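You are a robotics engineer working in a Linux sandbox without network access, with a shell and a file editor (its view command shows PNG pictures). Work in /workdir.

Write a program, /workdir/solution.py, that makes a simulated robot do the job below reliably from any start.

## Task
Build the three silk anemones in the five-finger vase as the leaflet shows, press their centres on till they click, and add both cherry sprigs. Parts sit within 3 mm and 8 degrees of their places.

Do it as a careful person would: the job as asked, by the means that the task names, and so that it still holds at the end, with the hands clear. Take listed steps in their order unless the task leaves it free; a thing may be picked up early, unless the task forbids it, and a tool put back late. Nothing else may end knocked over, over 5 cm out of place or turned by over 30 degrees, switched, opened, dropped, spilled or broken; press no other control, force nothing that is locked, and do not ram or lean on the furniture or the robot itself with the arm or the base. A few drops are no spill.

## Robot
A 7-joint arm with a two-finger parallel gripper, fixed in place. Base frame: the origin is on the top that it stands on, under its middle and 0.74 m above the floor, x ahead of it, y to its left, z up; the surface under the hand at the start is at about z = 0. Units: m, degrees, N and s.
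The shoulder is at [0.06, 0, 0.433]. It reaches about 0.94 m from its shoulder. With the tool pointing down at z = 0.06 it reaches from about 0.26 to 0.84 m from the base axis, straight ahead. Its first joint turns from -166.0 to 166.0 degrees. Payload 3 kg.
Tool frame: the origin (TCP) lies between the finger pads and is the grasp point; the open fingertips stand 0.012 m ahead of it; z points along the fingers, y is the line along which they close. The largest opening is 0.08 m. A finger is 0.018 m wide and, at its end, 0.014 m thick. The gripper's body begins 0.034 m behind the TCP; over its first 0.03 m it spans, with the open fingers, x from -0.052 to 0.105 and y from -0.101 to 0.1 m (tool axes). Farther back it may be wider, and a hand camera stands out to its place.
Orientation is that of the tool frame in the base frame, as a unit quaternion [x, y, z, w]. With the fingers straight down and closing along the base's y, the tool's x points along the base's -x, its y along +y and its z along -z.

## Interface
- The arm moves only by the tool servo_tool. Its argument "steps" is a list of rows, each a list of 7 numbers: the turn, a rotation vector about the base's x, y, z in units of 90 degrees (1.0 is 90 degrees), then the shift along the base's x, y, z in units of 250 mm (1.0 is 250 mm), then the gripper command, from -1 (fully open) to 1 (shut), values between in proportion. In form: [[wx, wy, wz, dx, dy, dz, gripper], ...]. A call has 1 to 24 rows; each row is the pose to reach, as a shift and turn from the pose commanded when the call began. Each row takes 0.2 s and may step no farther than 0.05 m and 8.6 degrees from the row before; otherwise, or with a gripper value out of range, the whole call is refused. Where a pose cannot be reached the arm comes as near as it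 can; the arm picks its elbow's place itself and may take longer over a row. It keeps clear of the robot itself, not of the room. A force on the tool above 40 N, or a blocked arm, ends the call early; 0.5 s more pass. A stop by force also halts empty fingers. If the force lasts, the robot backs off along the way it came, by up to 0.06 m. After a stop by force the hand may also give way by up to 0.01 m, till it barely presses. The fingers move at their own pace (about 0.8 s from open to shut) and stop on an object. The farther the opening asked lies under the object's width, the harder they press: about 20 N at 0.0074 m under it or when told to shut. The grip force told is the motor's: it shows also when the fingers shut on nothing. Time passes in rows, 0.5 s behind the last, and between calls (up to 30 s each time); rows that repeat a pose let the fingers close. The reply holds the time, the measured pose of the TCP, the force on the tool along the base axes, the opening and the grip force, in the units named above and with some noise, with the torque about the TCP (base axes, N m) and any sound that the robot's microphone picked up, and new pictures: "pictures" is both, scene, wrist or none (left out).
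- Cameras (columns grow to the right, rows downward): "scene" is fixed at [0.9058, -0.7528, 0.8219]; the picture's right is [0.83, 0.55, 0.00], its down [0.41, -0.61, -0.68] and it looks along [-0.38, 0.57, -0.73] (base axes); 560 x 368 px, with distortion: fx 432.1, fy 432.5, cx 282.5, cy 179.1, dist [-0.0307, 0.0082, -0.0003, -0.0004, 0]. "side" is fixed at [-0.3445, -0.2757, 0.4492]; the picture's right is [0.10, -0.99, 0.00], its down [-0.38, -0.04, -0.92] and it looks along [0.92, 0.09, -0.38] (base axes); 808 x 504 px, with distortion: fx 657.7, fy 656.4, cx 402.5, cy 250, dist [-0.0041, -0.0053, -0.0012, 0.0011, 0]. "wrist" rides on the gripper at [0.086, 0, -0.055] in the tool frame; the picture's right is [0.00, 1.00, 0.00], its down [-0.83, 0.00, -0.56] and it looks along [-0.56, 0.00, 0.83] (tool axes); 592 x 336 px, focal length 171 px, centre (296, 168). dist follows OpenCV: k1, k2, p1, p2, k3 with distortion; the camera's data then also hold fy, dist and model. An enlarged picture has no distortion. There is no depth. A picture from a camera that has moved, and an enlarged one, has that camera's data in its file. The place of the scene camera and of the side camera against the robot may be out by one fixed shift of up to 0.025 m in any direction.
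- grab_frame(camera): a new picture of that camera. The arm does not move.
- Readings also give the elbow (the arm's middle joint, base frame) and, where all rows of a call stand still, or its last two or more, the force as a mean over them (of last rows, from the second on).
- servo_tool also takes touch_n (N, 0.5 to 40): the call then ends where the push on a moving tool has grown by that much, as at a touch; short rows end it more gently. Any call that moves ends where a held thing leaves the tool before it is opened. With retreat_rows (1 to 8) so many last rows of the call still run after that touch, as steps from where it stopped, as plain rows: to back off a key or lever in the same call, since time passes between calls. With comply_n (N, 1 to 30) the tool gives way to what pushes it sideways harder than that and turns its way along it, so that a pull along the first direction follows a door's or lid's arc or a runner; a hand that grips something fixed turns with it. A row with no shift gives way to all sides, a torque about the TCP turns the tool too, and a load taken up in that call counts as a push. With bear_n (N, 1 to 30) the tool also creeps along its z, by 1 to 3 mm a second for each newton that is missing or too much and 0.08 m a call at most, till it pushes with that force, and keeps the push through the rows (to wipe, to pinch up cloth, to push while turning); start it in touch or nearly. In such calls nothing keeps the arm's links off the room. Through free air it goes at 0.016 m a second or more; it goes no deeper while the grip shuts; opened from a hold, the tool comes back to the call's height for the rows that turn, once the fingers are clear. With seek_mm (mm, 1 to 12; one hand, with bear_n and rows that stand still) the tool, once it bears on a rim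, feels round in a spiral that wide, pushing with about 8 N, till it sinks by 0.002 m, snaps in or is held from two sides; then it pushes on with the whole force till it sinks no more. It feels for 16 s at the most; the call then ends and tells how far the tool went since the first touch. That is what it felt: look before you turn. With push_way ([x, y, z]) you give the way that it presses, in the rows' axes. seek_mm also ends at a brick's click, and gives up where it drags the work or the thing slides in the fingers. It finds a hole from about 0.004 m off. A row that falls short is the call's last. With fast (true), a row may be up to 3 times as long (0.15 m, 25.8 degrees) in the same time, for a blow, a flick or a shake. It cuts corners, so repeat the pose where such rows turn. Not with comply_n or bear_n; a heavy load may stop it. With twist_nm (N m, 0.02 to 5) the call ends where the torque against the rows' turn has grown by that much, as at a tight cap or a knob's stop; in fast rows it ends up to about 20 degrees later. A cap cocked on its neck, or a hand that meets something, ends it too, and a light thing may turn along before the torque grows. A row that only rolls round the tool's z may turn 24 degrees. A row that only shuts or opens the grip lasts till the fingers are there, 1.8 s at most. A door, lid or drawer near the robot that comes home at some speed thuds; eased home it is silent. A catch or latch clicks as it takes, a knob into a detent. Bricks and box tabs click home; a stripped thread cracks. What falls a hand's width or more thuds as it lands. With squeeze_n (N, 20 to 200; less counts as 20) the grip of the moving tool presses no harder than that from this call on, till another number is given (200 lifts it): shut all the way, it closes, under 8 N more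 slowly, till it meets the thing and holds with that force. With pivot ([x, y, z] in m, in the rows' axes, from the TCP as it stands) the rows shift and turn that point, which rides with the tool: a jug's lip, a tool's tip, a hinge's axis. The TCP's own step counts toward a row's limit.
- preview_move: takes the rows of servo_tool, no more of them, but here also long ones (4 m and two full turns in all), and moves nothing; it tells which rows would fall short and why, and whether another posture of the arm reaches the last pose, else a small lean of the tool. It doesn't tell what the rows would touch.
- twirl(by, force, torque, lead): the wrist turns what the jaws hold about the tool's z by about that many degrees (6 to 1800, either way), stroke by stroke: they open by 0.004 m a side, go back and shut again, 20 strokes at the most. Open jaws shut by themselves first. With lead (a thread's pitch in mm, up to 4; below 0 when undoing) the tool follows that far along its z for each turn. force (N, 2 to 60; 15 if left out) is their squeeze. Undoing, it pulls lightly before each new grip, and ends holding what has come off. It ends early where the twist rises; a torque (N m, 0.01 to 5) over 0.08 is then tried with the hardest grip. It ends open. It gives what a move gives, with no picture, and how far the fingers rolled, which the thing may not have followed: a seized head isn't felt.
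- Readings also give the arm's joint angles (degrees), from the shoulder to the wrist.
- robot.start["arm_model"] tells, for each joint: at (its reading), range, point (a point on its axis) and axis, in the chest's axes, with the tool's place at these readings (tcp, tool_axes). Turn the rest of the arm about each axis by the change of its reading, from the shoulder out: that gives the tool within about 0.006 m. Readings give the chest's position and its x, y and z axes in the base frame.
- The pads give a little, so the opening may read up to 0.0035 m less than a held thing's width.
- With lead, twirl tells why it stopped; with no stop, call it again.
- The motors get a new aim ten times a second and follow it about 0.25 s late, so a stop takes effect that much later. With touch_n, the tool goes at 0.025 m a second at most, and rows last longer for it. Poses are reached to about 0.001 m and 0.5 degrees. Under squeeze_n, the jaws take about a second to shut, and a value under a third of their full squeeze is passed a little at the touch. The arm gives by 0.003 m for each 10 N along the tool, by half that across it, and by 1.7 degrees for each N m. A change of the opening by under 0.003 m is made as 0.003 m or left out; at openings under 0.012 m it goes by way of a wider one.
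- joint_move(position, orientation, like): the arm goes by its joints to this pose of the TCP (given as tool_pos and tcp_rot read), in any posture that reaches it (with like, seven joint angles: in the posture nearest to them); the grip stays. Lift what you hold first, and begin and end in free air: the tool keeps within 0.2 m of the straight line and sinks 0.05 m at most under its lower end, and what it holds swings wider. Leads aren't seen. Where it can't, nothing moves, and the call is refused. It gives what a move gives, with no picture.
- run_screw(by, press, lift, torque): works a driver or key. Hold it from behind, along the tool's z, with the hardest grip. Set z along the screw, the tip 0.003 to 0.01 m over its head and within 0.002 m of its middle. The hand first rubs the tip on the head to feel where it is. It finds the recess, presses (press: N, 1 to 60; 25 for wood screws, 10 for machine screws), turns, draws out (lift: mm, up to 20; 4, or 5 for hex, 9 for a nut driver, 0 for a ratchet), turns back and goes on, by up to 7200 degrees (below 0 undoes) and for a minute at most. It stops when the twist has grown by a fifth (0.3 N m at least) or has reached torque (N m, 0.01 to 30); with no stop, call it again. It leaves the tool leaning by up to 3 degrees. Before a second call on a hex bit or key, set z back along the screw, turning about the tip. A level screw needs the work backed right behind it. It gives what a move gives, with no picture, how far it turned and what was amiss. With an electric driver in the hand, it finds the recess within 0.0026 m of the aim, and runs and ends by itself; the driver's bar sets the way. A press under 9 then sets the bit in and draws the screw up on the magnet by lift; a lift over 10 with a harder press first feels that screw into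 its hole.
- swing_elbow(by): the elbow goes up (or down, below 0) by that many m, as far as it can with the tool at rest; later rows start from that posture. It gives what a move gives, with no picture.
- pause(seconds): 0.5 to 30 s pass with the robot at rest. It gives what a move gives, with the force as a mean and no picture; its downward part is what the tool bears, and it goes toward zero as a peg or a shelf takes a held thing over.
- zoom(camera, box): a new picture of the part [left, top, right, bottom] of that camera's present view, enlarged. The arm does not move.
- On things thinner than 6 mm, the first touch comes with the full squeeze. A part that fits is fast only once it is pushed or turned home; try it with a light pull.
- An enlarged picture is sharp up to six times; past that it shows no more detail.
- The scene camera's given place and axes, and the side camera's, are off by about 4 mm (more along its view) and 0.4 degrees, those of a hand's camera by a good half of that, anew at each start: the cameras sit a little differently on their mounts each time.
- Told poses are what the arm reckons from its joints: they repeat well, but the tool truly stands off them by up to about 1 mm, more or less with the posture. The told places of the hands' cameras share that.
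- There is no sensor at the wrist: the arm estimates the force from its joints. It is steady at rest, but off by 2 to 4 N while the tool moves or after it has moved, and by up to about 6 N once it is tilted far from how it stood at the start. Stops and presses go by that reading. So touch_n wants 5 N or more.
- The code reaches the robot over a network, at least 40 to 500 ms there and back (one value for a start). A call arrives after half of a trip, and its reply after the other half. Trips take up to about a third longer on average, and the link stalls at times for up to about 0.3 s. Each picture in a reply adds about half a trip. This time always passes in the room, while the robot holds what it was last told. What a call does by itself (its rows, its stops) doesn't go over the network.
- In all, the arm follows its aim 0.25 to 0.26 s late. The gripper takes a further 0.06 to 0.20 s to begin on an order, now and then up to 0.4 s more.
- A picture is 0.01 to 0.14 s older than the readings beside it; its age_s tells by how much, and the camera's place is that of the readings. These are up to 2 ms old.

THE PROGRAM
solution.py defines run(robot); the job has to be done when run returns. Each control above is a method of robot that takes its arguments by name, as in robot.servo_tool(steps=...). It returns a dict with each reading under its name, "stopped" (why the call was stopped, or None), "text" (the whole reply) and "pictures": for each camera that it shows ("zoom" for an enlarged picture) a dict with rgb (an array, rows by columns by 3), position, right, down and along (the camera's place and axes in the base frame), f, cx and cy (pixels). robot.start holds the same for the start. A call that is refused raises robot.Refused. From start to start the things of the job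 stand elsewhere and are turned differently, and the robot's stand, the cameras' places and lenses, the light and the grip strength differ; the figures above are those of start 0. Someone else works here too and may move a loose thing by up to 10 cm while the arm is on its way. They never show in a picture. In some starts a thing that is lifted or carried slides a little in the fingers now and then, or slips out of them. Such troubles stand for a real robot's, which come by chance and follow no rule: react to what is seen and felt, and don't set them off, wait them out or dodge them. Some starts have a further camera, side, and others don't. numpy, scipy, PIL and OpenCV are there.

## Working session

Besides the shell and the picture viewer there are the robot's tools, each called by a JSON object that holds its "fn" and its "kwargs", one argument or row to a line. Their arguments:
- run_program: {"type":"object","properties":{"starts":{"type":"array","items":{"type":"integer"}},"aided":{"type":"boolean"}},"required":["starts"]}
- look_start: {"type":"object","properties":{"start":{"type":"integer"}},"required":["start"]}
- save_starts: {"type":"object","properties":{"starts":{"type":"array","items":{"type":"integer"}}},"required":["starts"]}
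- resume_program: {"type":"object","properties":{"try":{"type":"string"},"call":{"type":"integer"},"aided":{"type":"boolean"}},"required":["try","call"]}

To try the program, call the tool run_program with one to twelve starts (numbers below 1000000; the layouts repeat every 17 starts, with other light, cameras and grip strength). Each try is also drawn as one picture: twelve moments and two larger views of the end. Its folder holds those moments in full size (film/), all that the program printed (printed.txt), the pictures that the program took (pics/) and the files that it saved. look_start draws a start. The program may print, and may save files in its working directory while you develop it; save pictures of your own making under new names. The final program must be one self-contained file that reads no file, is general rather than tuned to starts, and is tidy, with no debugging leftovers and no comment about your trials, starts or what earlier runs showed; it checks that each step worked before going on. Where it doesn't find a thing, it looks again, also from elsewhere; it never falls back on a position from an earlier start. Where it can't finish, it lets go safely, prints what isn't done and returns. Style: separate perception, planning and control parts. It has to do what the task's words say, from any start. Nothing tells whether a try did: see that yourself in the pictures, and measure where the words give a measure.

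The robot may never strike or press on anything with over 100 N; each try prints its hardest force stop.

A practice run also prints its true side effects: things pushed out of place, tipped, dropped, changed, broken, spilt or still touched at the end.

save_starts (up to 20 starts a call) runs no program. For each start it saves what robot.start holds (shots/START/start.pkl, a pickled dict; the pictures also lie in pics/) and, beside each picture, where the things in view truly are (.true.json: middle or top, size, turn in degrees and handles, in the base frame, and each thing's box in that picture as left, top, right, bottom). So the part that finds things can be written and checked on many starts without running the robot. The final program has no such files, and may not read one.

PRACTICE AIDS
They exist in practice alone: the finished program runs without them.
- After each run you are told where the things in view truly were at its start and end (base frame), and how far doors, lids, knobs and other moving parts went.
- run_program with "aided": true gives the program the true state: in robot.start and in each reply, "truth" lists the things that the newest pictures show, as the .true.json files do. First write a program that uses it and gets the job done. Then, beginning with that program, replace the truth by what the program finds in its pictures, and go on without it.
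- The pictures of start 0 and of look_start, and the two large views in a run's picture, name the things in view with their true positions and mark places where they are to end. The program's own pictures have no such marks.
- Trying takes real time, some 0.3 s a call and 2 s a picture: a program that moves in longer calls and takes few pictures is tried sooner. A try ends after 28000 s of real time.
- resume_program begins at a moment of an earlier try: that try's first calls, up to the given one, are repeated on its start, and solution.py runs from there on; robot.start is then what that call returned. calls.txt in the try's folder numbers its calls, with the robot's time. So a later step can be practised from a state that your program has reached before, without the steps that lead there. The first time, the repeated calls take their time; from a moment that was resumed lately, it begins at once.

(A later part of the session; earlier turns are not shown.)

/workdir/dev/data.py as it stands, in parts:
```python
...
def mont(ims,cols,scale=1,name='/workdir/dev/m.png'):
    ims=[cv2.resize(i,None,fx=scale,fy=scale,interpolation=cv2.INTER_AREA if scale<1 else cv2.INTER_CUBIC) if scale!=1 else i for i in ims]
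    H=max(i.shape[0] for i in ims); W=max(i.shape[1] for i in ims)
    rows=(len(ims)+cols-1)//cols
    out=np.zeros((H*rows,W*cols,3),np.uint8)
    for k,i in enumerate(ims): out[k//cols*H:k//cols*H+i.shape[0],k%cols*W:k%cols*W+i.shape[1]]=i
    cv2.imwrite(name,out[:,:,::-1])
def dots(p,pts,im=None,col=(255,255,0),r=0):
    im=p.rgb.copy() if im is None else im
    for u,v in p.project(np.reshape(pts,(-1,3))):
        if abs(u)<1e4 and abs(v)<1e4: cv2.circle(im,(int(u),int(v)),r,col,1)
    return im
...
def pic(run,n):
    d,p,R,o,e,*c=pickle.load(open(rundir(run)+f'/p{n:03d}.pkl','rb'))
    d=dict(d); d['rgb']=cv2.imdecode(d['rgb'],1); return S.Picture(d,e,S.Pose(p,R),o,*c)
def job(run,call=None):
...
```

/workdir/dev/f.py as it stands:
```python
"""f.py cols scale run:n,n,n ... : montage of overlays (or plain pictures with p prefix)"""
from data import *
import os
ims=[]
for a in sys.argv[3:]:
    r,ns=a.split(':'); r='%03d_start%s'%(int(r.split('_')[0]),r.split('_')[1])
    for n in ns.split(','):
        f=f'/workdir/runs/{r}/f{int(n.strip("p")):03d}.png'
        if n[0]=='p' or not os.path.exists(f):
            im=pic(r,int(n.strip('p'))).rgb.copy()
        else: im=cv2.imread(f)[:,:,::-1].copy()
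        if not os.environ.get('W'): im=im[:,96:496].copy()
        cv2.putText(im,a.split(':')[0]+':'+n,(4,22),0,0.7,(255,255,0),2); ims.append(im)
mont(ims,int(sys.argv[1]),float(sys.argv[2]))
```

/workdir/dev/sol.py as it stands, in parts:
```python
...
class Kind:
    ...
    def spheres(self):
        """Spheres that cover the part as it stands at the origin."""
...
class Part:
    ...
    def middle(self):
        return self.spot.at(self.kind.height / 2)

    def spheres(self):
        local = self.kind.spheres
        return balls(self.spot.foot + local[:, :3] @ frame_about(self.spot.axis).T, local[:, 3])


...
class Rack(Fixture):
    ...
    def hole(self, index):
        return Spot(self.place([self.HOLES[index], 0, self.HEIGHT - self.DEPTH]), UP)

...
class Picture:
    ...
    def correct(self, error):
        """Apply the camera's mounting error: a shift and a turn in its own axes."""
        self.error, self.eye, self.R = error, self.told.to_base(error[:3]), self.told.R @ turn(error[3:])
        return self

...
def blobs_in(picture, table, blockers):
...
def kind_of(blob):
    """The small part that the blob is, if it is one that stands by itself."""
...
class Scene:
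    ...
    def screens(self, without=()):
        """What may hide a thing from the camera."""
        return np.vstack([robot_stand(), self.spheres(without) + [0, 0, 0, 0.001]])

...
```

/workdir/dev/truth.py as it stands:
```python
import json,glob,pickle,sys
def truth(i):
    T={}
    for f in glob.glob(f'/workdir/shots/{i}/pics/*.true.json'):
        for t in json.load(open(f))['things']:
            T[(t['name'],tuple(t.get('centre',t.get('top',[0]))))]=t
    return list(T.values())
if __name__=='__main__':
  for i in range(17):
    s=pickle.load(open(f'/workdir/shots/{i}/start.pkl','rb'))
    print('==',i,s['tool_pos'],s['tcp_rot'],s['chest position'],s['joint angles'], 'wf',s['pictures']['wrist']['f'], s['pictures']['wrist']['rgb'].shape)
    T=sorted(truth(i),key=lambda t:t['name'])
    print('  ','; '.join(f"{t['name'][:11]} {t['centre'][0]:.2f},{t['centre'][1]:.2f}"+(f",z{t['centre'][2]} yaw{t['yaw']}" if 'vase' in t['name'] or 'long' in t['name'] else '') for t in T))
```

View /workdir/runs/073_start183/film.png

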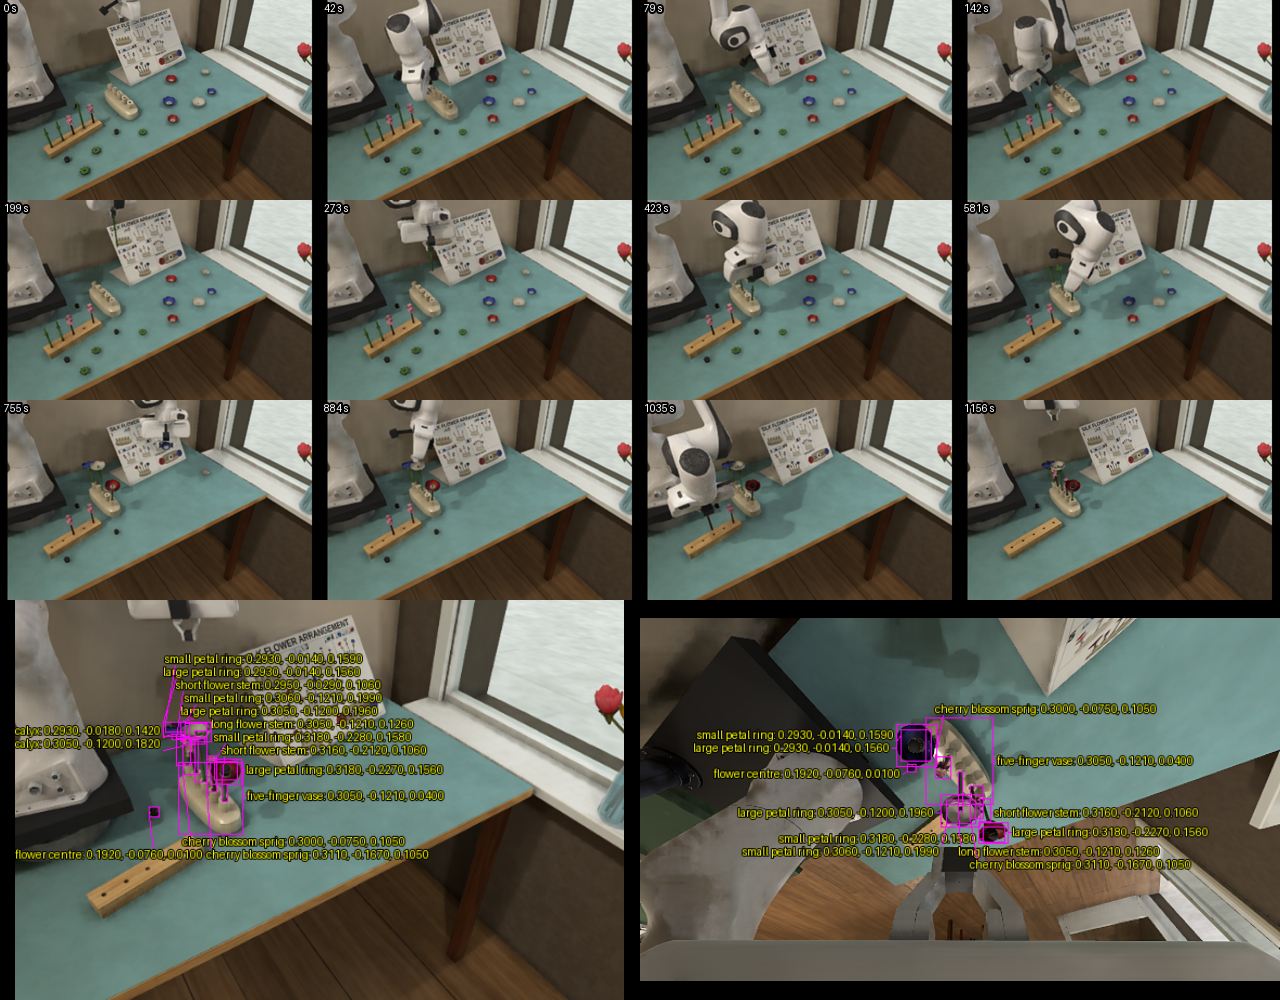

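```bash
cd /workdir; grep -E "survey|do_step|pick calyx|!!" runs/073_start184/log.txt | cut -c1-700 | head -24; cat dev/data.py | head -60; cat dev/stuck.py | head -60
```

```text
[22] !! locate_vase false
[52] survey -> calyx [395. -94.]; centre [ 402. -285.]; red large ring [ 403. -396.]; calyx [ 271. -406.]; white small ring [ 557. -245.]; centre [ 158. -293.]; red small ring [ 717. -272.]; calyx [ -17. -187.]; blue large ring [ 559. -360.]; centre [190. -31.]; blue small ring [ 748. -404.]; white large ring [ 834. -208.]; calyx [  -1. -189.]; long stem [ 200. -165.]; short stem [  68. -158.]; short stem [ 112. -160.]; sprig [ 156. -162.]; sprig [ 244. -167.] vase Vase(middle=array([ 0.45, -0.19,  0.  ]), yaw=np.float64(0.018925813537176796))
[52] do_step 2 long stem green cpu 17
[82] do_step 0 short stem green cpu 26
[116] do_step 4 short stem green cpu 36
[156] do_step 0 calyx green cpu 42
[156] pick calyx [ 271.39 -406.11    0.  ] pitch -20 cost 0.26 q [-58.  39.  -3. 125.  -3.  37.  -8.]
[189] do_step 4 calyx green cpu 47
[189] pick calyx [395.2  -94.38   0.  ] pitch 10 cost 0.37 q [ -4.  35.  -4. 160.  11. -23.  32.]
[235] do_step 2 calyx green cpu 52
[235] !! shift Lost it is out of the hand's reach
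[235] !! GAVE UP it is out of the hand's reach
[235] do_step 0 large ring red cpu 56
[268] do_step 4 large ring blue cpu 59
[300] do_step 0 small ring red cpu 61
[336] do_step 4 small ring blue cpu 67
[369] do_step 0 centre dark cpu 70
[397] !! still_holds false
[398] !! insert false
[420]    !! elbow swung 0.088 0.041 [-63.   2.  39. 164.  86.   6. -60.] [-64. -14.  38. 171.  70.  17. -43.]
[421] do_step 4 centre dark cpu 78
[459] do_step 1 sprig pink cpu 81
[481] !! slid 4.3 w 17.6 held [75.85 -0.63 85.08] [-0.66  0.   -0.75]
[496] do_step 3 sprig pink cpu 87
import pickle,glob,sys,numpy as np,cv2,importlib
sys.path.insert(0,'/workdir/dev')
import sol as S
from truth import truth
def start(i): return pickle.load(open(f'/workdir/shots/{i}/start.pkl','rb'))
def survey(i):
    f=glob.glob(f'/workdir/runs/00[78]_start{i}/survey.pkl')[0]
    return [S.Picture(d,None,S.Pose(p,R),o) for d,p,R,o in pickle.load(open(f,'rb'))]
def table(i): return S.find_table([S.Picture(p) for k,p in start(i)['pictures'].items() if k!='side'])
def mont(ims,cols,scale=1,name='/workdir/dev/m.png'):
    ims=[cv2.resize(i,None,fx=scale,fy=scale,interpolation=cv2.INTER_AREA if scale<1 else cv2.INTER_CUBIC) if scale!=1 else i for i in ims]
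    H=max(i.shape[0] for i in ims); W=max(i.shape[1] for i in ims)
    rows=(len(ims)+cols-1)//cols
    out=np.zeros((H*rows,W*cols,3),np.uint8)
    for k,i in enumerate(ims): out[k//cols*H:k//cols*H+i.shape[0],k%cols*W:k%cols*W+i.shape[1]]=i
    cv2.imwrite(name,out[:,:,::-1])
def dots(p,pts,im=None,col=(255,255,0),r=0):
    im=p.rgb.copy() if im is None else im
    for u,v in p.project(np.reshape(pts,(-1,3))):
        if abs(u)<1e4 and abs(v)<1e4: cv2.circle(im,(int(u),int(v)),r,col,1)
    return im
def old(f,err=None,opening=0.08):
    d=pickle.load(open('/workdir/runs/'+f+'.pkl','rb'))
    return S.Picture(d,err,S.Pose(np.array(d['tool_pos']),np.array(d['tool_R'])) if 'tool_R' in d else None,opening)
def show(p,edges,k=1,im=None,col=(255,255,0)):
    im=cv2.resize(p.rgb,None,fx=k,fy=k,interpolation=cv2.INTER_CUBIC) if im is None else im
    for e in edges:
        for u,v in p.project(e.points)*k:
            if abs(u)<1e4 and abs(v)<1e4: cv2.circle(im,(int(u),int(v)),0 if k<2 else 1,(255,0,255) if e.rough else col,-1)
    return im
KINDS={k.name:k for k in (S.LONG_STEM,S.SHORT_STEM,S.SPRIG,S.CALYX,S.LARGE_RING,S.SMALL_RING,S.CENTRE)}
def rundir(run): return '/workdir/runs/'+run if isinstance(run,str) else glob.glob(f'/workdir/runs/{run:03d}_*')[0]
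def pic(run,n):
    d,p,R,o,e,*c=pickle.load(open(rundir(run)+f'/p{n:03d}.pkl','rb'))
    d=dict(d); d['rgb']=cv2.imdecode(d['rgb'],1); return S.Picture(d,e,S.Pose(p,R),o,*c)
def job(run,call=None):
    import fake
    d=rundir(run); i=int(d.split('start')[1].split('_')[0])%17
    f=sorted(glob.glob(d+'/state*.pkl'))[-1] if call is None else d+f'/state{call:04d}.pkl'
    st=pickle.load(open(f,'rb')); j=S.Job(fake.Fake(i)); s=j.scene
    t=st['table']; s.table=S.Table(t['middle'],t['yaw'] if 'yaw' in t else np.arctan2(t['along'][1],t['along'][0]))
    for k,c in (('vase',S.Vase),('rack',S.Rack),('leaflet',S.Leaflet)): setattr(s,k,st[k] and c(*st[k]))
    P=lambda p:S.Part(KINDS[p[0]],p[1],S.Spot(p[2],p[3]),p[4])
    s.loose=[P(p) for p in st['loose']]; s.stacks=[[P(p) for p in x] for x in st['stacks']]
    j.arm.camera_error=st['err']; j.arm.q=st['q']; j.arm.cast=st.get('cast'); return j

_take0 = Job.take
def _take1(j, step):
    Job.take = _take0
    part = j.scene.stock(step.kind, step.colour)[0]; j.scene.loose.remove(part); j.arm.asked = 0.0
    j.mover.part, j.mover.held = part, Spot(np.array([0.00026, 0.00161, 0.02136]), unit(np.array([0, -0.04, -1.0])))
    if not j.release(step): raise Trouble("stuck")
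Job.take = _take1
```

```bash
cd /workdir; sed -n '1,/^class PathPlanner/p' dev/src/30_kinematics.py
```

```text
# ======================================================================================
# Planning: the arm's kinematics and its shape
# ======================================================================================

def spins(axis, angles):
    """Rotations about one axis by many angles."""
    x, y, z = axis
    k = np.array([[0, -z, y], [z, 0, -x], [-y, x, 0]])
    angles = np.asarray(angles)[..., None, None]
    return np.eye(3) + np.sin(angles) * k + (1 - np.cos(angles)) * (k @ k)


def apply(rotations, vectors):
    return (rotations @ np.asarray(vectors)[..., None])[..., 0]


def swing(axis, start, end):
    """Angle about the axis that turns start towards end."""
    start, end = (v - np.multiply.outer(v @ axis, axis) for v in (start, end))
    return np.arctan2(np.cross(start, end) @ axis, np.sum(start * end, -1))


def swings_to_dot(axis, vector, other, value):
    """Both angles about the axis after which vector . other is the value; NaN if none."""
    fixed = (vector @ axis) * (other @ axis)
    size = np.linalg.norm(np.cross(vector, axis), axis=-1) * np.linalg.norm(np.cross(other, axis), axis=-1)
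    ratio = (value - fixed) / np.maximum(size, 1e-12)
    spread = np.where(np.abs(ratio) <= 1, np.arccos(np.clip(ratio, -1, 1)), np.nan)
    middle = swing(axis, vector, other)
    return middle + spread, middle - spread


class Kinematics:
    """Forward and inverse kinematics from the arm's own description; angles in radians."""

    SQUARE = np.radians([0.0, 0.0, 0.0, 90.0, 0.0, 90.0, 0.0])   # upper arm up, forearm level
    ROLLS = np.radians(np.arange(-204.0, 119.0, 4.0))
    # Spheres round the links in the square posture: link, middle from the shoulder, radius.
    SPHERES = np.array([
        (0, 0.0, 0.0, -0.305, 0.074), (0, 0.0, 0.0, -0.27, 0.078), (0, 0.0, 0.0, -0.235, 0.078),
        (0, -0.07, 0.0, -0.29, 0.085), (0, 0.0, 0.0, -0.195, 0.075),
        (0, 0.0, 0.0, -0.15, 0.07), (1, 0.0, -0.02, -0.08, 0.064), (1, 0.0, -0.03, 0.0, 0.063),
        (1, 0.0, -0.075, 0.0, 0.06), (2, 0.0, 0.03, 0.0, 0.063), (2, 0.0, 0.075, 0.0, 0.06),
        (2, 0.0, 0.02, 0.08, 0.064), (2, 0.0, 0.0, 0.16, 0.062),
        (3, 0.0, 0.0, 0.23, 0.065), (3, 0.083, 0.06, 0.316, 0.062), (4, 0.083, -0.06, 0.316, 0.062),
        (4, 0.17, 0.0, 0.398, 0.065), (5, 0.24, 0.0, 0.398, 0.06), (5, 0.3, 0.05, 0.398, 0.05),
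        (5, 0.35, 0.08, 0.398, 0.04), (5, 0.4, 0.085, 0.398, 0.04), (5, 0.4665, 0.078, 0.398, 0.056),
        (5, 0.4665, 0.035, 0.398, 0.056), (6, 0.4665, -0.005, 0.398, 0.056),
        (6, 0.51, -0.005, 0.398, 0.056), (6, 0.5545, 0.0, 0.435, 0.05), (6, 0.5545, 0.0, 0.385, 0.05)])
    TRUNK, FOREARM = slice(0, 13), slice(18, None)

    def __init__(self, start):
        model = start["arm_model"]
        chest = Pose(np.array(start["chest position"]), np.array(start["chest axes"]).T)
        self.limits = np.radians(model["range"])
        self.rest = np.radians(model["at"])
        self.points = chest.to_base(model["point"])
        self.axes = unit(np.array(model["axis"]) @ chest.R.T)
        self.tool = Pose(chest.to_base(model["tcp"]), chest.R @ np.array(model["tool_axes"]).T)
        R, t = self.links(self.SQUARE)
        self.tool = Pose(R[7] @ self.tool.p + t[7], R[7] @ self.tool.R)
        self.points, self.axes = apply(R[:7], self.points) + t[:7], apply(R[:7], self.axes)
        self.rest = self.SQUARE
        self.shoulder, self.elbow, self.wrist = self.points[[1, 3, 5]]

    def links(self, q):
        """Turn and shift of the base and of each link."""
        q = np.asarray(q)
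        R, t = [np.broadcast_to(np.eye(3), q.shape[:-1] + (3, 3))], [np.zeros(q.shape[:-1] + (3,))]
        for i in range(7):
            step = spins(self.axes[i], q[..., i] - self.rest[i])
            t.append(t[-1] + apply(R[-1], self.points[i] - step @ self.points[i]))
            R.append(R[-1] @ step)
        return np.stack(R, -3), np.stack(t, -2)

    def forward(self, q):
        R, t = self.links(q)
        return Pose(R[..., 7, :, :] @ self.tool.p + t[..., 7, :], R[..., 7, :, :] @ self.tool.R)

    def spheres(self, q):
        R, t = self.links(q)
        link = self.SPHERES[:, 0].astype(int)
        return apply(R[..., link, :, :], self.shoulder + self.SPHERES[:, 1:4]) + t[..., link, :]

    def inverse(self, pose, margin=np.radians(1.5), rolls=ROLLS):
        """The postures that reach the pose, one row each, sampled over the last joint."""
        a, shoulder, wrist = self.axes, self.shoulder, self.wrist
        whole = pose.R @ self.tool.R.T
        undo = spins(a[6], -rolls)
        R = whole @ undo
        centre = pose.p + (self.points[6] + undo @ (wrist - self.points[6]) - self.tool.p) @ whole.T
        upper, fore = shoulder - self.elbow, wrist - self.elbow
        span = np.sum((centre - shoulder) ** 2, -1)
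        bends = swings_to_dot(a[3], fore, upper, (upper @ upper + fore @ fore - span) / 2)
        seen = apply(np.swapaxes(R, -1, -2), shoulder - centre)
        found = []
        for q4 in bends:
            R4 = spins(a[3], q4)
            held = self.elbow + np.swapaxes(R4, -1, -2) @ upper - wrist
            for q6 in swings_to_dot(a[5], seen, a[4], held @ a[4]):
                R6 = spins(a[5], q6)
                q5 = swing(a[4], apply(R6, seen), held)
                R123 = R @ np.swapaxes(R4 @ spins(a[4], q5) @ R6, -1, -2)
                arm = R123 @ a[2]
                for q2 in swings_to_dot(a[1], a[2], a[0], arm @ a[0]):
                    R2 = spins(a[1], q2)
                    q1 = swing(a[0], R2 @ a[2], arm)
                    rest = np.swapaxes(spins(a[0], q1) @ R2, -1, -2) @ R123
                    q3 = swing(a[2], a[1], rest @ a[1])
                    found.append(np.stack([q1, q2, q3, q4, q5, q6, rolls], -1))
        q = np.concatenate(found) + self.SQUARE
        middle = self.limits.mean(1)
        q = (q - middle + np.pi) % (2 * np.pi) - np.pi + middle
        return q[np.all((q > self.limits[:, 0] + margin) & (q < self.limits[:, 1] - margin), 1)]

    def strain(self, q):
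        """Low for an upright, untwisted posture that is far from the joints' ends."""
        room = np.minimum(q - self.limits[:, 0], self.limits[:, 1] - q)
        tight = np.maximum(0, 1 - room / np.radians(10)) ** 2
        stretched = np.maximum(0, 1 - (q[..., 3] - np.radians(27)) / np.radians(25)) ** 2
        lean = np.sin(q[..., 1]) * np.sin(q[..., 2])
        return 0.25 * q[..., 2] ** 2 + 6 * lean ** 2 + 0.6 * q[..., 4] ** 2 + tight.sum(-1) + stretched


def hand_boxes(opening):
    """The hand as boxes in the tool frame: low corner and high corner. The first two are the pads."""
    y = opening / 2
    fingers = [((-0.009, y, -0.009), (0.009, y + 0.015, 0.012)),
               ((-0.0105, y, -0.02), (0.0105, y + 0.023, -0.005)),
               ((-0.0105, y, -0.036), (0.0105, y + 0.027, -0.018))]
    boxes = []
    for low, high in fingers:
        boxes += [(low, high), ((low[0], -high[1], low[2]), (high[0], -low[1], high[2]))]
    return np.array(boxes + [
        ((-0.021, -0.102, -0.125), (0.021, 0.104, -0.034)), ((-0.031, -0.05, -0.11), (0.031, 0.05, -0.06)),
        ((-0.053, -0.03, -0.082), (-0.02, 0.03, -0.044)), ((0.074, -0.014, -0.085), (0.107, 0.014, -0.046)),
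        ((0.02, -0.007, -0.102), (0.08, 0.007, -0.068)), ((-0.044, -0.044, -0.17), (0.044, 0.044, -0.106)),
        ((0.0, -0.086, -0.152), (0.075, 0.0, -0.106))])


CORNERS = np.array([(i, j, k) for i in (0, 1) for j in (0, 1) for k in (0, 1)])


def box_gaps(boxes, points):
    """Distance from each point to the nearest of the boxes."""
    best = np.full(points.shape[:-1], np.inf, np.float32)
    coordinates = np.moveaxis(points, -1, 0).astype(np.float32, order="C")
    for box in boxes.astype(np.float32):
        np.minimum(best, sum((x - np.clip(x, low, high)) ** 2 for x, low, high in zip(coordinates, *box)), out=best)
    return np.sqrt(best)


@dataclass
class Load:
    """A held part, in tool axes."""
    kind: Kind
    held: Spot

    @cached_property
    def points(self):
        return np.vstack([circle(self.held.at(height), self.held.axis, radius, 12)
                          for height, radius in self.kind.outline])

    def gaps(self, points):
        height = (points - self.held.foot) @ self.held.axis
        out = np.linalg.norm(points - self.held.at(height), axis=-1)
        return np.min([np.hypot(np.maximum(out - max(a, b), 0), height - np.clip(height, low, high))
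                       for (low, a), (high, b) in zip(self.kind.outline, self.kind.outline[1:])], 0)


STAND = ((-0.24, -0.131, 0.065), (0.148, 0.22, 0.1))   # the plate that carries the arm, as a box


def robot_stand():
    """The plate that carries the arm and the round foot under it, as spheres."""
    low, high = np.array(STAND) + [[0.006], [-0.006]]
    length, width, thickness = np.diag(high - low)
    sides = [sheet(corner, edge, thickness, 0.012) for corner, edge in
             ((low, length), (low, width), (low + width, length), (low + length, width))]
    top = sheet(low + 0.012, length * 0.935, width * 0.93, 0.024)
    foot = np.vstack([circle(UP * height, UP, 0.094, 40) for height in (0.008, 0.03, 0.052)])
    mast = segment([-0.19, 0.17, 0.1], [-0.19, 0.17, 0.9], 0.04)
    return np.vstack([balls(np.vstack(sides), 0.007), balls(top, 0.018), balls(foot, 0.018), balls(mast, 0.04)])


class Space:
    """Obstacles (spheres, walls, the table top and the arm's stand) and the gaps that the robot keeps from them."""

    ARM_MARGIN = 0.012       # extra room for the links, as the arm picks its elbow's place itself
    OWN_MARGIN = 0.03        # the arm stops by itself when it comes this near its own trunk
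    TABLE_CREDIT = 0.004     # the table's height is known better than the places of things

    def __init__(self, kinematics, spheres, walls=(), table=None):
        self.kin, self.walls, self.table = kinematics, list(walls), table
        self.spheres = np.vstack([robot_stand(), np.reshape(spheres, (-1, 4))])

    def _near(self, points, reach):
        points = points.reshape(-1, 3)
        centres = self.spheres[:, :3]
        inside = np.all((centres > points.min(0) - reach) & (centres < points.max(0) + reach), 1)
        return self.spheres[inside]

    def hand_gap(self, poses, opening, load=None, low_pads=False):
        """Least gap of the hand and its load for each of many poses."""
        boxes = hand_boxes(opening)
        own = np.vstack([*boxes[:, CORNERS, np.arange(3)]] + ([load.points] if load else []))
        bounds = np.array([(own.min(0), own.max(0))])
        corners = poses.p[:, None] + own @ np.swapaxes(poses.R, 1, 2)
        gap = corners[..., 2].min(1) + self.TABLE_CREDIT
        if low_pads:    # they may go right down to the table
            gap = np.where(gap > self.TABLE_CREDIT - 0.001, corners[:, 16:, 2].min(1) + self.TABLE_CREDIT, 0.0)
        for point, normal in self.walls:
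            gap = np.minimum(gap, ((corners - point) @ normal).min(1))
        for at in range(0, len(gap), 32):
            some = slice(at, at + 32)
            near = self._near(corners[some], 0.06)
            if len(near):
                local = (near[:, :3] - poses.p[some, None]) @ poses.R[some]
                gaps = box_gaps(bounds, local) - near[:, 3]
                close = gaps < 0.05
                exact = np.minimum(box_gaps(boxes, local[close]), load.gaps(local[close]) if load else np.inf)
                gaps[close] = exact - np.broadcast_to(near[:, 3], close.shape)[close]
                gap[some] = np.minimum(gap[some], gaps.min(1))
        return np.minimum(gap, 0.05)

    def arm_gap(self, q, opening=0.08):
        """Least gap of the links from the room, and of the hand and forearm from the trunk."""
        kin = self.kin
        centres, radii = kin.spheres(q), kin.SPHERES[:, 4]
        trunk, moving = centres[:, kin.TRUNK], centres[:, kin.TRUNK.stop:]
        sizes = radii[kin.TRUNK.stop:] + self.ARM_MARGIN
        gap = (moving[..., 2] - sizes).min(1)
        for point, normal in self.walls:
            gap = np.minimum(gap, ((moving - point) @ normal - sizes).min(1))
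        near = self._near(moving, 0.13)
        if len(near):
            apart = (cdist(moving.reshape(-1, 3), near[:, :3]) - near[:, 3]).min(1)
            gap = np.minimum(gap, (apart.reshape(len(q), -1) - sizes).min(1))
        apart = np.linalg.norm(centres[:, kin.FOREARM, None] - trunk[:, None], axis=-1)
        gap = np.minimum(gap, (apart - radii[kin.FOREARM, None] - radii[kin.TRUNK]).min((1, 2)) - self.OWN_MARGIN)
        tool = kin.forward(q)
        own = box_gaps(hand_boxes(opening), (trunk - tool.p[:, None]) @ tool.R) - radii[kin.TRUNK]
        return np.minimum(np.minimum(gap, own.min(1) - 0.8 * self.OWN_MARGIN), 0.05)

    def gap(self, q, opening, load=None):
        return np.minimum(self.arm_gap(q, opening), self.hand_gap(self.kin.forward(q), opening, load))

    def sight_gap(self, eyes, target):
        """How far the line from each eye to its target, or to the one target, passes from the obstacles."""
        near = self._near(np.vstack([eyes, target]), 0.04)
        if not len(near):
            return np.full(len(eyes), 0.05)
        way, rel = eyes - target, near[:, None, :3] - target
        share = np.clip(np.sum(rel * way, -1) / np.sum(way * way, 1), 0, 1)
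        return (np.linalg.norm(rel - share[..., None] * way, axis=-1) - near[:, 3:]).min(0)

    def hazard(self, points):
        """How likely a part that drops from each point is to go over the table's edge, or on or against a thing."""
        scatter = 0.025 + 0.2 * np.maximum(points[..., 2], 0)
        apart = cKDTree(self.spheres[:, :2]).query(points[..., :2])[0]
        return np.exp(-np.maximum(self.table.room(points), 0) / scatter) + 0.25 * np.exp(-apart / scatter)

    def posture(self, poses, opening, near, need=0.003):
        """The best posture at the first pose from which the arm can follow the others: (cost, q)."""
        kin = self.kin
        q = kin.inverse(poses[0])
        if not len(q):
            return None
        cost = kin.strain(q) + 0.03 * np.sum((q - near) ** 2, 1)
        best = np.argsort(cost)[:24]
        q, cost = q[best], cost[best]
        gap = self.arm_gap(q, opening)
        for pose in poses[1:]:
            later = kin.inverse(pose)
            if not len(later):
                return None
            apart = np.abs(q[:, None] - later)
            apart[..., [0, 2]] *= np.clip(np.abs(q[:, None, 1:2]) * 2, 0.3, 1)
            apart = apart.max(2)
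            travel = apart.min(1)
            # Where the joints have far to go, the arm may as well swing its elbow the other way.
            likely = apart <= np.maximum(np.minimum(2.5 * travel - 0.3, 0.8), travel)[:, None]
            gaps = np.full(len(later), np.inf)
            gaps[likely.any(0)] = self.arm_gap(later[likely.any(0)], opening)
            gap = np.minimum(gap, np.where(likely, gaps, np.inf).min(1))
            cost = (cost + 0.5 * kin.strain(later[apart.argmin(1)])
                    + np.where(travel < 0.45, (np.maximum(travel - 0.22, 0) / 0.1) ** 2, np.inf))
        cost = np.where(gap >= need, cost + np.maximum(0, 1 - gap / 0.025) ** 2, np.inf)
        return (cost.min(), q[cost.argmin()]) if np.isfinite(cost.min()) else None


class PathPlanner:
```

```bash
cd /workdir; cat dev/src/22_survey.py
```

```text
# ======================================================================================
# Perception: finding the things in pictures from above
# ======================================================================================

def solid_share(pictures, points, colours):
    """Above 0 where no picture shows bare table, by the share of them that show these colours."""
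    bare = np.array([picture.colour_at("table", points) for picture in pictures])
    share = np.array([sum(picture.colour_at(name, points) for name in colours) for picture in pictures])
    views = np.isfinite(bare).sum(0)
    return (1 - np.nan_to_num(bare).max(0)) * np.minimum(np.nansum(share, 0) / np.maximum(views, 1) * 1.5, 1)


def patch(low, high, weight, spacing=0.004):
    """Points that fill a rectangle, with weights that sum to the given one."""
    points = sheet(np.array([*low, 0.0]), [high[0] - low[0], 0, 0], [0, high[1] - low[1], 0], spacing)
    return balls(points, weight / len(points))


def bar_pattern(length, width, squareness):
    """Weighted points that score 1 on a lone bar of this size."""
    points = patch((-length / 2 - 0.016, -width / 2 - 0.016), (length / 2 + 0.016, width / 2 + 0.016), 1)[:, :3]

    def within(grow):
        return np.sum(np.abs(points[:, :2] / [length / 2 + grow, width / 2 + grow]) ** squareness, 1) < 1
    inner, band = within(0), within(0.016) & ~within(0)
    return balls(points, inner / inner.sum() - band / band.sum())[inner | band]


def match_pattern(evidence, grid, pattern, yaws):
    """Where the weighted points score most on the map: (score, middle, yaw)."""
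    evidence = evidence.astype(np.float32)
    reach = int(np.linalg.norm(pattern[:, :2], axis=1).max() / grid.cell) + 2
    best = (-np.inf, None, None)
    for yaw in yaws:
        cells = np.rint(Fixture(np.zeros(3), yaw).place(pattern[:, :3])[:, :2] / grid.cell).astype(int) + reach
        kernel = np.zeros((2 * reach + 1,) * 2, np.float32)
        np.add.at(kernel, (cells[:, 1], cells[:, 0]), pattern[:, 3])
        _, score, _, cell = cv2.minMaxLoc(cv2.filter2D(evidence, -1, kernel, borderType=cv2.BORDER_CONSTANT))
        best = max(best, (score, grid.place(np.array(cell, float)), yaw), key=lambda found: found[0])
    smooth = cv2.GaussianBlur(evidence, (0, 0), 1.0)

    def loss(x):
        cells = grid.index(Fixture(best[1] + [x[0], x[1], 0], best[2] + 10 * x[2]).place(pattern[:, :3]))
        return -ndimage.map_coordinates(smooth, cells.T[::-1], order=1) @ pattern[:, 3]
    x = minimize(loss, np.zeros(3), method="Nelder-Mead",
                 options={"initial_simplex": np.eye(4, 3) * 0.003, "xatol": 2e-4, "fatol": 1e-3}).x
    return best[0], best[1] + [x[0], x[1], 0], best[2] + 10 * x[2]


def find_table(pictures):
    grid = Grid(np.array([-1.0, -1.2]), np.array([1.6, 1.4]), 0.01)
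    teal = np.array([picture.colour_at("table", grid.points()) for picture in pictures])
    evidence = np.where(np.isfinite(teal).any(0), np.nan_to_num(teal).max(0) - 0.3, 0.0)
    pattern = np.vstack([patch(-Table.HALF, Table.HALF, 3.0, 0.01),
                         patch(-Table.HALF - 0.04, Table.HALF + 0.04, -1.75, 0.01)])
    score, middle, yaw = match_pattern(evidence, grid, pattern, np.radians(range(0, 180, 2)))
    return Table(middle, yaw) if score > 0.3 else None


def find_vase(pictures, table):
    grid = table.grid(0.004)
    points = grid.points(0.03)
    evidence = solid_share(pictures, points, ["plain"]) * (table.room(points) > 0)
    score, middle, yaw = match_pattern(evidence, grid, bar_pattern(*Vase.SIZE, 2.8), np.radians(range(0, 180, 4)))
    return Vase(middle, yaw) if score > 0.5 else None


def find_rack(pictures, table, vase):
    grid = table.grid(0.004)
    points = grid.points(Rack.HEIGHT - 0.004)
    evidence = solid_share(pictures, points, ["wood", "green", "pink"]) * (table.room(points) > 0.01)
    if vase is not None:
        evidence *= np.any(np.abs(vase.local(points)[..., :2]) > np.multiply(Vase.SIZE, 0.45), -1)
    score, middle, yaw = match_pattern(evidence, grid, bar_pattern(*Rack.SIZE, 12), np.radians(range(0, 180, 3)))
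    return Rack(middle, yaw) if score > 0.45 else None


def find_leaflet(pictures, table):
    grid = table.grid(0.005)
    points = grid.points(0.002)
    evidence = solid_share(pictures, points, ["plain"]) * (table.room(points) > 0)
    evidence *= box_gaps(np.array([STAND]) + [[-0.04], [0.04]], points + UP * 0.08) > 0
    evidence -= np.max([picture.colour_at("table", points, 0.0) for picture in pictures], 0)
    half = Leaflet.WIDTH / 2
    pattern = np.vstack([patch((-half, 0.002), (half, 0.15), 0.5), patch((-half, 0.002), (half, 0.016), 0.5),
                         patch((-half, -0.02), (half, -0.002), -0.7),
                         patch((-half - 0.03, -0.01), (-half - 0.002, 0.06), -0.15),
                         patch((half + 0.002, -0.01), (half + 0.03, 0.06), -0.15)])
    score, middle, yaw = match_pattern(evidence, grid, pattern, np.radians(range(0, 360, 3)))
    return Leaflet(middle, yaw) if score > 1.2 else None


def rod_evidence(pictures, spot, colour, low, high):
    """How surely the colour runs along the spot's axis between two heights, in each picture."""
    shares = []
    for picture in pictures:
        points = spot.at(np.linspace(low, high, 8))
        side = unit(np.cross(spot.axis, points[0] - picture.eye))
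        values = picture.colour_at(colour, points[:, None] + np.linspace(-0.005, 0.005, 7)[:, None] * side)
        if np.isfinite(values).all() and angle_between(picture.eye - points[0], spot.axis) > 12:
            shares.append(values.max(1).mean())
    return float(np.percentile(shares, 30)) if shares else 0.0


def find_racked(pictures, rack):
    """The stems and sprigs that stand in the rack."""
    holes = [rack.hole(index) for index in range(len(Rack.HOLES))]
    pink, green, tall = (np.array([rod_evidence(pictures, hole, *test) for hole in holes])
                         for test in (("pink", 0.082, 0.108), ("green", 0.05, 0.1), ("green", 0.118, 0.14)))
    sprigs = [i for i in np.argsort(green - pink)[:2] if pink[i] > 0.45]
    stems = [i for i in np.argsort(-tall) if i not in sprigs and green[i] > 0.4][:3]
    kinds = {i: LONG_STEM if i == stems[0] and tall[i] > 0.4 else SHORT_STEM for i in stems}
    return [Part(kinds.get(i, SPRIG), "green" if i in kinds else "pink", holes[i], Rack.DEPTH)
            for i in stems + sprigs]


@dataclass
class Blob:
    """A patch of one colour, measured on the table."""
    colour: str
    middle: np.ndarray
    length: float
    width: float
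    slant: float         # of the line of sight, in degrees from upright
    free: float          # the share of its outline that borders on bare table


def blobs_in(picture, table, blockers):
    masks = {name: picture.colour(name) > 0.5 for name in ("red", "blue", "green", "pink")}
    hubs = ndimage.binary_dilation(ndimage.binary_fill_holes(masks["red"] | masks["blue"] | masks["green"]))
    masks["plain"] = (picture.colour("plain") > 0.5) & ~hubs
    found = []
    for colour, mask in masks.items():
        mask = ndimage.binary_closing(mask, iterations=3) if colour == "pink" else mask
        mask = ndimage.binary_opening(mask, np.ones((2, 2))).astype(np.uint8)
        for contour in cv2.findContours(mask, cv2.RETR_EXTERNAL, cv2.CHAIN_APPROX_NONE)[0]:
            uv = contour[:, 0] + 0.5
            if len(uv) < 10 or not picture.inside(uv, 2).all() or np.any(picture.rays(uv)[:, 2] > -0.4):
                continue
            outline = picture.on_plane(uv, UP * (0.014 if colour in ("red", "blue") else 0.011))
            (x, y), sides, _ = cv2.minAreaRect((outline[:, :2] * 1000).astype(np.float32))
            middle = np.array([x / 1000, y / 1000, 0.0])
            width, length = np.sort(sides) / 1000 + 1 / picture.scale(middle)
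            if table.room(middle) < 0 or width < 0.005 or not 0.009 < length < 0.19:
                continue
            if hidden_by(blockers, picture.eye, outline[::3]).mean() > 0.45 or picture.behind_hand(outline).any():
                continue
            around = outline + unit((outline - middle) * [1, 1, 0]) * 0.007
            free = np.mean(picture.colour_at("table", around, 0.0) > 0.3)
            if colour == "plain":
                inner = picture.sample(picture.tones, (uv + uv.mean(0)) / 2)[:, 2]
                outer = picture.sample(picture.tones, picture.project(around))[:, 2]
                darker = np.median(outer) - np.median(inner)
                name = "dark" if darker > (0.1 if length < 0.035 else 0.6) else "white"
            else:
                name = colour
            found.append(Blob(name, middle, length, width, angle_between(picture.eye - middle, UP), free))
    return found


def kind_of(blob):
    """The small part that the blob is, if it is one that stands by itself."""
    size = blob.width if blob.slant > 25 else (blob.width + blob.length) / 2
    if blob.length > min(1.7 * blob.width + 0.006, 0.085) or blob.free < 0.5 or blob.colour == "pink":
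        return None
    if blob.colour == "dark":
        return CENTRE if 0.01 < size < 0.027 else None
    if blob.colour == "green":
        return CALYX if 0.018 < size < 0.036 else None
    return None if size < 0.033 else SMALL_RING if size < 0.0515 else LARGE_RING


def bare_views(pictures, point):
    """How many of the pictures show nothing but the table at this point."""
    return sum(picture.colour_at("table", circle(point, UP, 0.004, 8)).mean() > 0.8 for picture in pictures)


def shows_gone(part, pictures):
    return part.kind not in RODS and bare_views(pictures, part.middle) > 1


def find_loose(pictures, table, blockers):
    """The small parts that lie on the table, the best seen first."""
    groups = []
    for blob in sorted((blob for picture in pictures for blob in blobs_in(picture, table, blockers) if kind_of(blob)),
                       key=lambda blob: blob.slant):
        group = next((group for group in groups if group[0].colour == blob.colour
                      and np.linalg.norm(group[0].middle - blob.middle) < 0.016), None)
        group.append(blob) if group else groups.append([blob])
    parts = []
    for group in sorted(groups, key=len, reverse=True):
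        weights = np.array([np.cos(np.radians(blob.slant)) ** 6 for blob in group])
        middle = weights @ [blob.middle for blob in group] / weights.sum()
        kinds = [kind_of(blob) for blob in group]
        kind = max(kinds, key=lambda kind: weights[[other is kind for other in kinds]].sum())
        apart = np.min(np.linalg.norm(blockers[:, :3] - middle - UP * 0.008, axis=1) - blockers[:, 3])
        if apart > 0 and bare_views(pictures, middle + UP * 0.008) < len(group):
            parts.append(Part(kind, group[0].colour, Spot(middle, UP)))
    return parts


def likeness(picture, colour):
    """How much each pixel looks like a part of this colour."""
    if colour != "dark":
        return picture.colour("plain" if colour == "white" else colour)
    light = picture.tones[..., 2]
    darker = np.average(light, weights=picture.colour("table") + 1e-6) - light
    return (np.clip(darker / 0.3, 0, 1) * picture.colour("dark")).astype(np.float32)


def stray_places(kind, colour, pictures, table, known):
    """Where on the table the pictures show this colour outside the known spheres, the likeliest first."""
    grid = table.grid(0.002)
    points = grid.points(0.008)
    inland, total, views = table.room(points) > 0.01, np.zeros(points.shape[:2]), 0
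    for picture in pictures:
        uv = picture.project(points)
        seen = inland & picture.inside(uv) & (picture.sample(picture.mask_of(known, 0.002), uv) < 0.5)
        like = picture.sample(likeness(picture, colour), uv)
        seen[seen & (like > 0.2)] = ~picture.behind_hand(points[seen & (like > 0.2)], 0.004)
        total, views = total + like * seen, views + seen
    evidence = total / np.maximum(views, 1)
    labels, count = ndimage.label(ndimage.binary_dilation(evidence > 0.4, iterations=2))
    due = 0.0006 if kind is SPRIG else 2 * SHAFT_RADIUS * kind.height if kind in STEMS else 2.8 * kind.radius ** 2
    shares = ndimage.sum_labels(evidence, labels, range(1, count + 1)) * grid.cell ** 2 / due
    best = [i + 1 for i in np.argsort(np.abs(np.log(shares))) if 0.15 < shares[i] < 6]
    return [grid.place(np.argwhere(labels == label).mean(0)[::-1]) for label in best]
```

```bash
cd /workdir; awk -v a=0 -v b=52 -F'[][]' '$2>=a && $2<=b' runs/073_start184/log.txt | cut -c1-260; cd dev; python3 f.py 3 0.7 73_184:p11,p12,p13,p14,p15,p16
```

```text
[22]   fit fit_vase<locate_vase [7, 8, 9, 10] sup 0.39 vis 4.09 [10.26 10.34  0.  ] [0.   0.   0.87] [0.39 0.44 0.4  0.35] [-0.37 -2.25 -0.29] [0.07 0.02 0.01]
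[22] !! locate_vase false
[50]   fit fit_vase<locate_vase [17, 18, 19, 20] sup 0.85 vis 4.34 [-0.06  1.7   0.  ] [ 0.    0.   -0.42] [0.84 0.85 0.87 0.85] [-0.64 -2.45  1.66] [0.16 0.15 0.23]
[52] survey -> calyx [395. -94.]; centre [ 402. -285.]; red large ring [ 403. -396.]; calyx [ 271. -406.]; white small ring [ 557. -245.]; centre [ 158. -293.]; red small ring [ 717. -272.]; calyx [ -17. -187.]; blue large ring [ 559. -360.]; centre [190. -31.
[52] do_step 2 long stem green cpu 17
[52] pick long stem [ 199.99 -164.54    6.  ] pitch 30 cost 0.28 q [ -51.   -7.    1.  169.    0.   49. -180.]
```

View /workdir/dev/m.png

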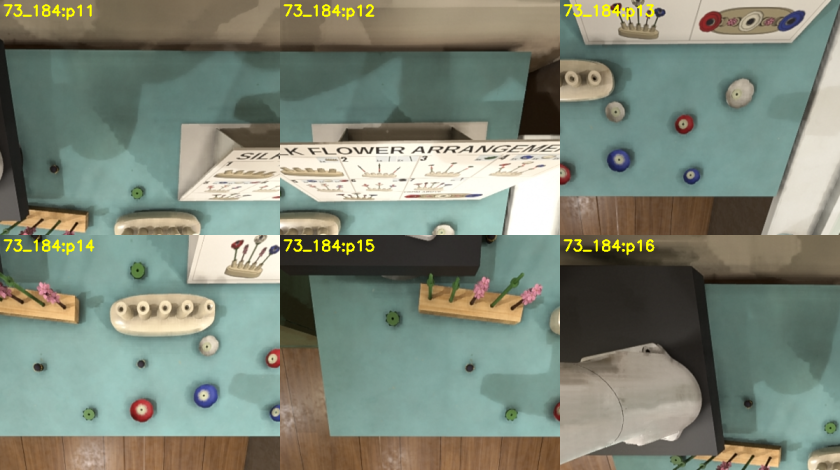

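```bash
cd /workdir/dev; cat > t5.py <<'E'
from data import *
j=job('073_start184',52); s=j.scene
ps=[pic('073_start184',n) for n in range(11,17)]
for p in ps: p.cast=j.arm.cast; p.correct(j.arm.camera_error)
s.loose=[S.Part(S.LONG_STEM,"",s.rack.hole(i),S.Rack.DEPTH) for i in range(5)]
print(s.rack, [ (s.rack.hole(i).foot*1e3).round() for i in range(5)])
ims=[]
for n,p in enumerate(ps):
    im=p.rgb.copy()
    for b in S.blobs_in(p,s.table,s.screens()):
        if b.colour=='green': print(n+11,b.middle.round(3),round(b.length,3),round(b.width,3),round(b.slant),round(b.free,2),S.kind_of(b) and S.kind_of(b).name); dots(p,b.middle+[0,0,.011],im,r=8)
    dots(p,np.vstack([q.spheres()[:,:3] for q in s.loose]),im,(255,0,255))
    ims.append(im)
mont([ims[3],ims[4],ims[0],ims[5]],2)
E
python3 t5.py
```

```text
Rack(middle=array([ 0.15604633, -0.16230658,  0.        ]), yaw=np.float64(-0.05088827750868183)) [array([  68., -158.,    6.]), array([ 112., -160.,    6.]), array([ 156., -162.,    6.]), array([ 200., -165.,    6.]), array([ 244., -167.,    6.])]
11 [ 0.395 -0.093  0.   ] 0.029 0.029 17 1.0 calyx
13 [ 0.274 -0.403  0.   ] 0.031 0.027 40 1.0 calyx
13 [ 0.397 -0.095  0.   ] 0.031 0.029 28 1.0 calyx
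14 [ 0.272 -0.406  0.   ] 0.028 0.027 19 1.0 calyx
14 [-0.015 -0.185  0.   ] 0.034 0.028 43 1.0 calyx
14 [ 0.395 -0.096  0.   ] 0.031 0.03 24 1.0 calyx
15 [ 0.269 -0.408  0.   ] 0.03 0.029 27 1.0 calyx
15 [-0.018 -0.187  0.   ] 0.03 0.03 16 1.0 calyx
15 [ 0.393 -0.098  0.   ] 0.032 0.03 40 1.0 calyx
16 [-0.001 -0.188  0.   ] 0.06 0.033 42 0.58 calyx
16 [ 0.395 -0.093  0.   ] 0.029 0.028 17 1.0 calyx
```

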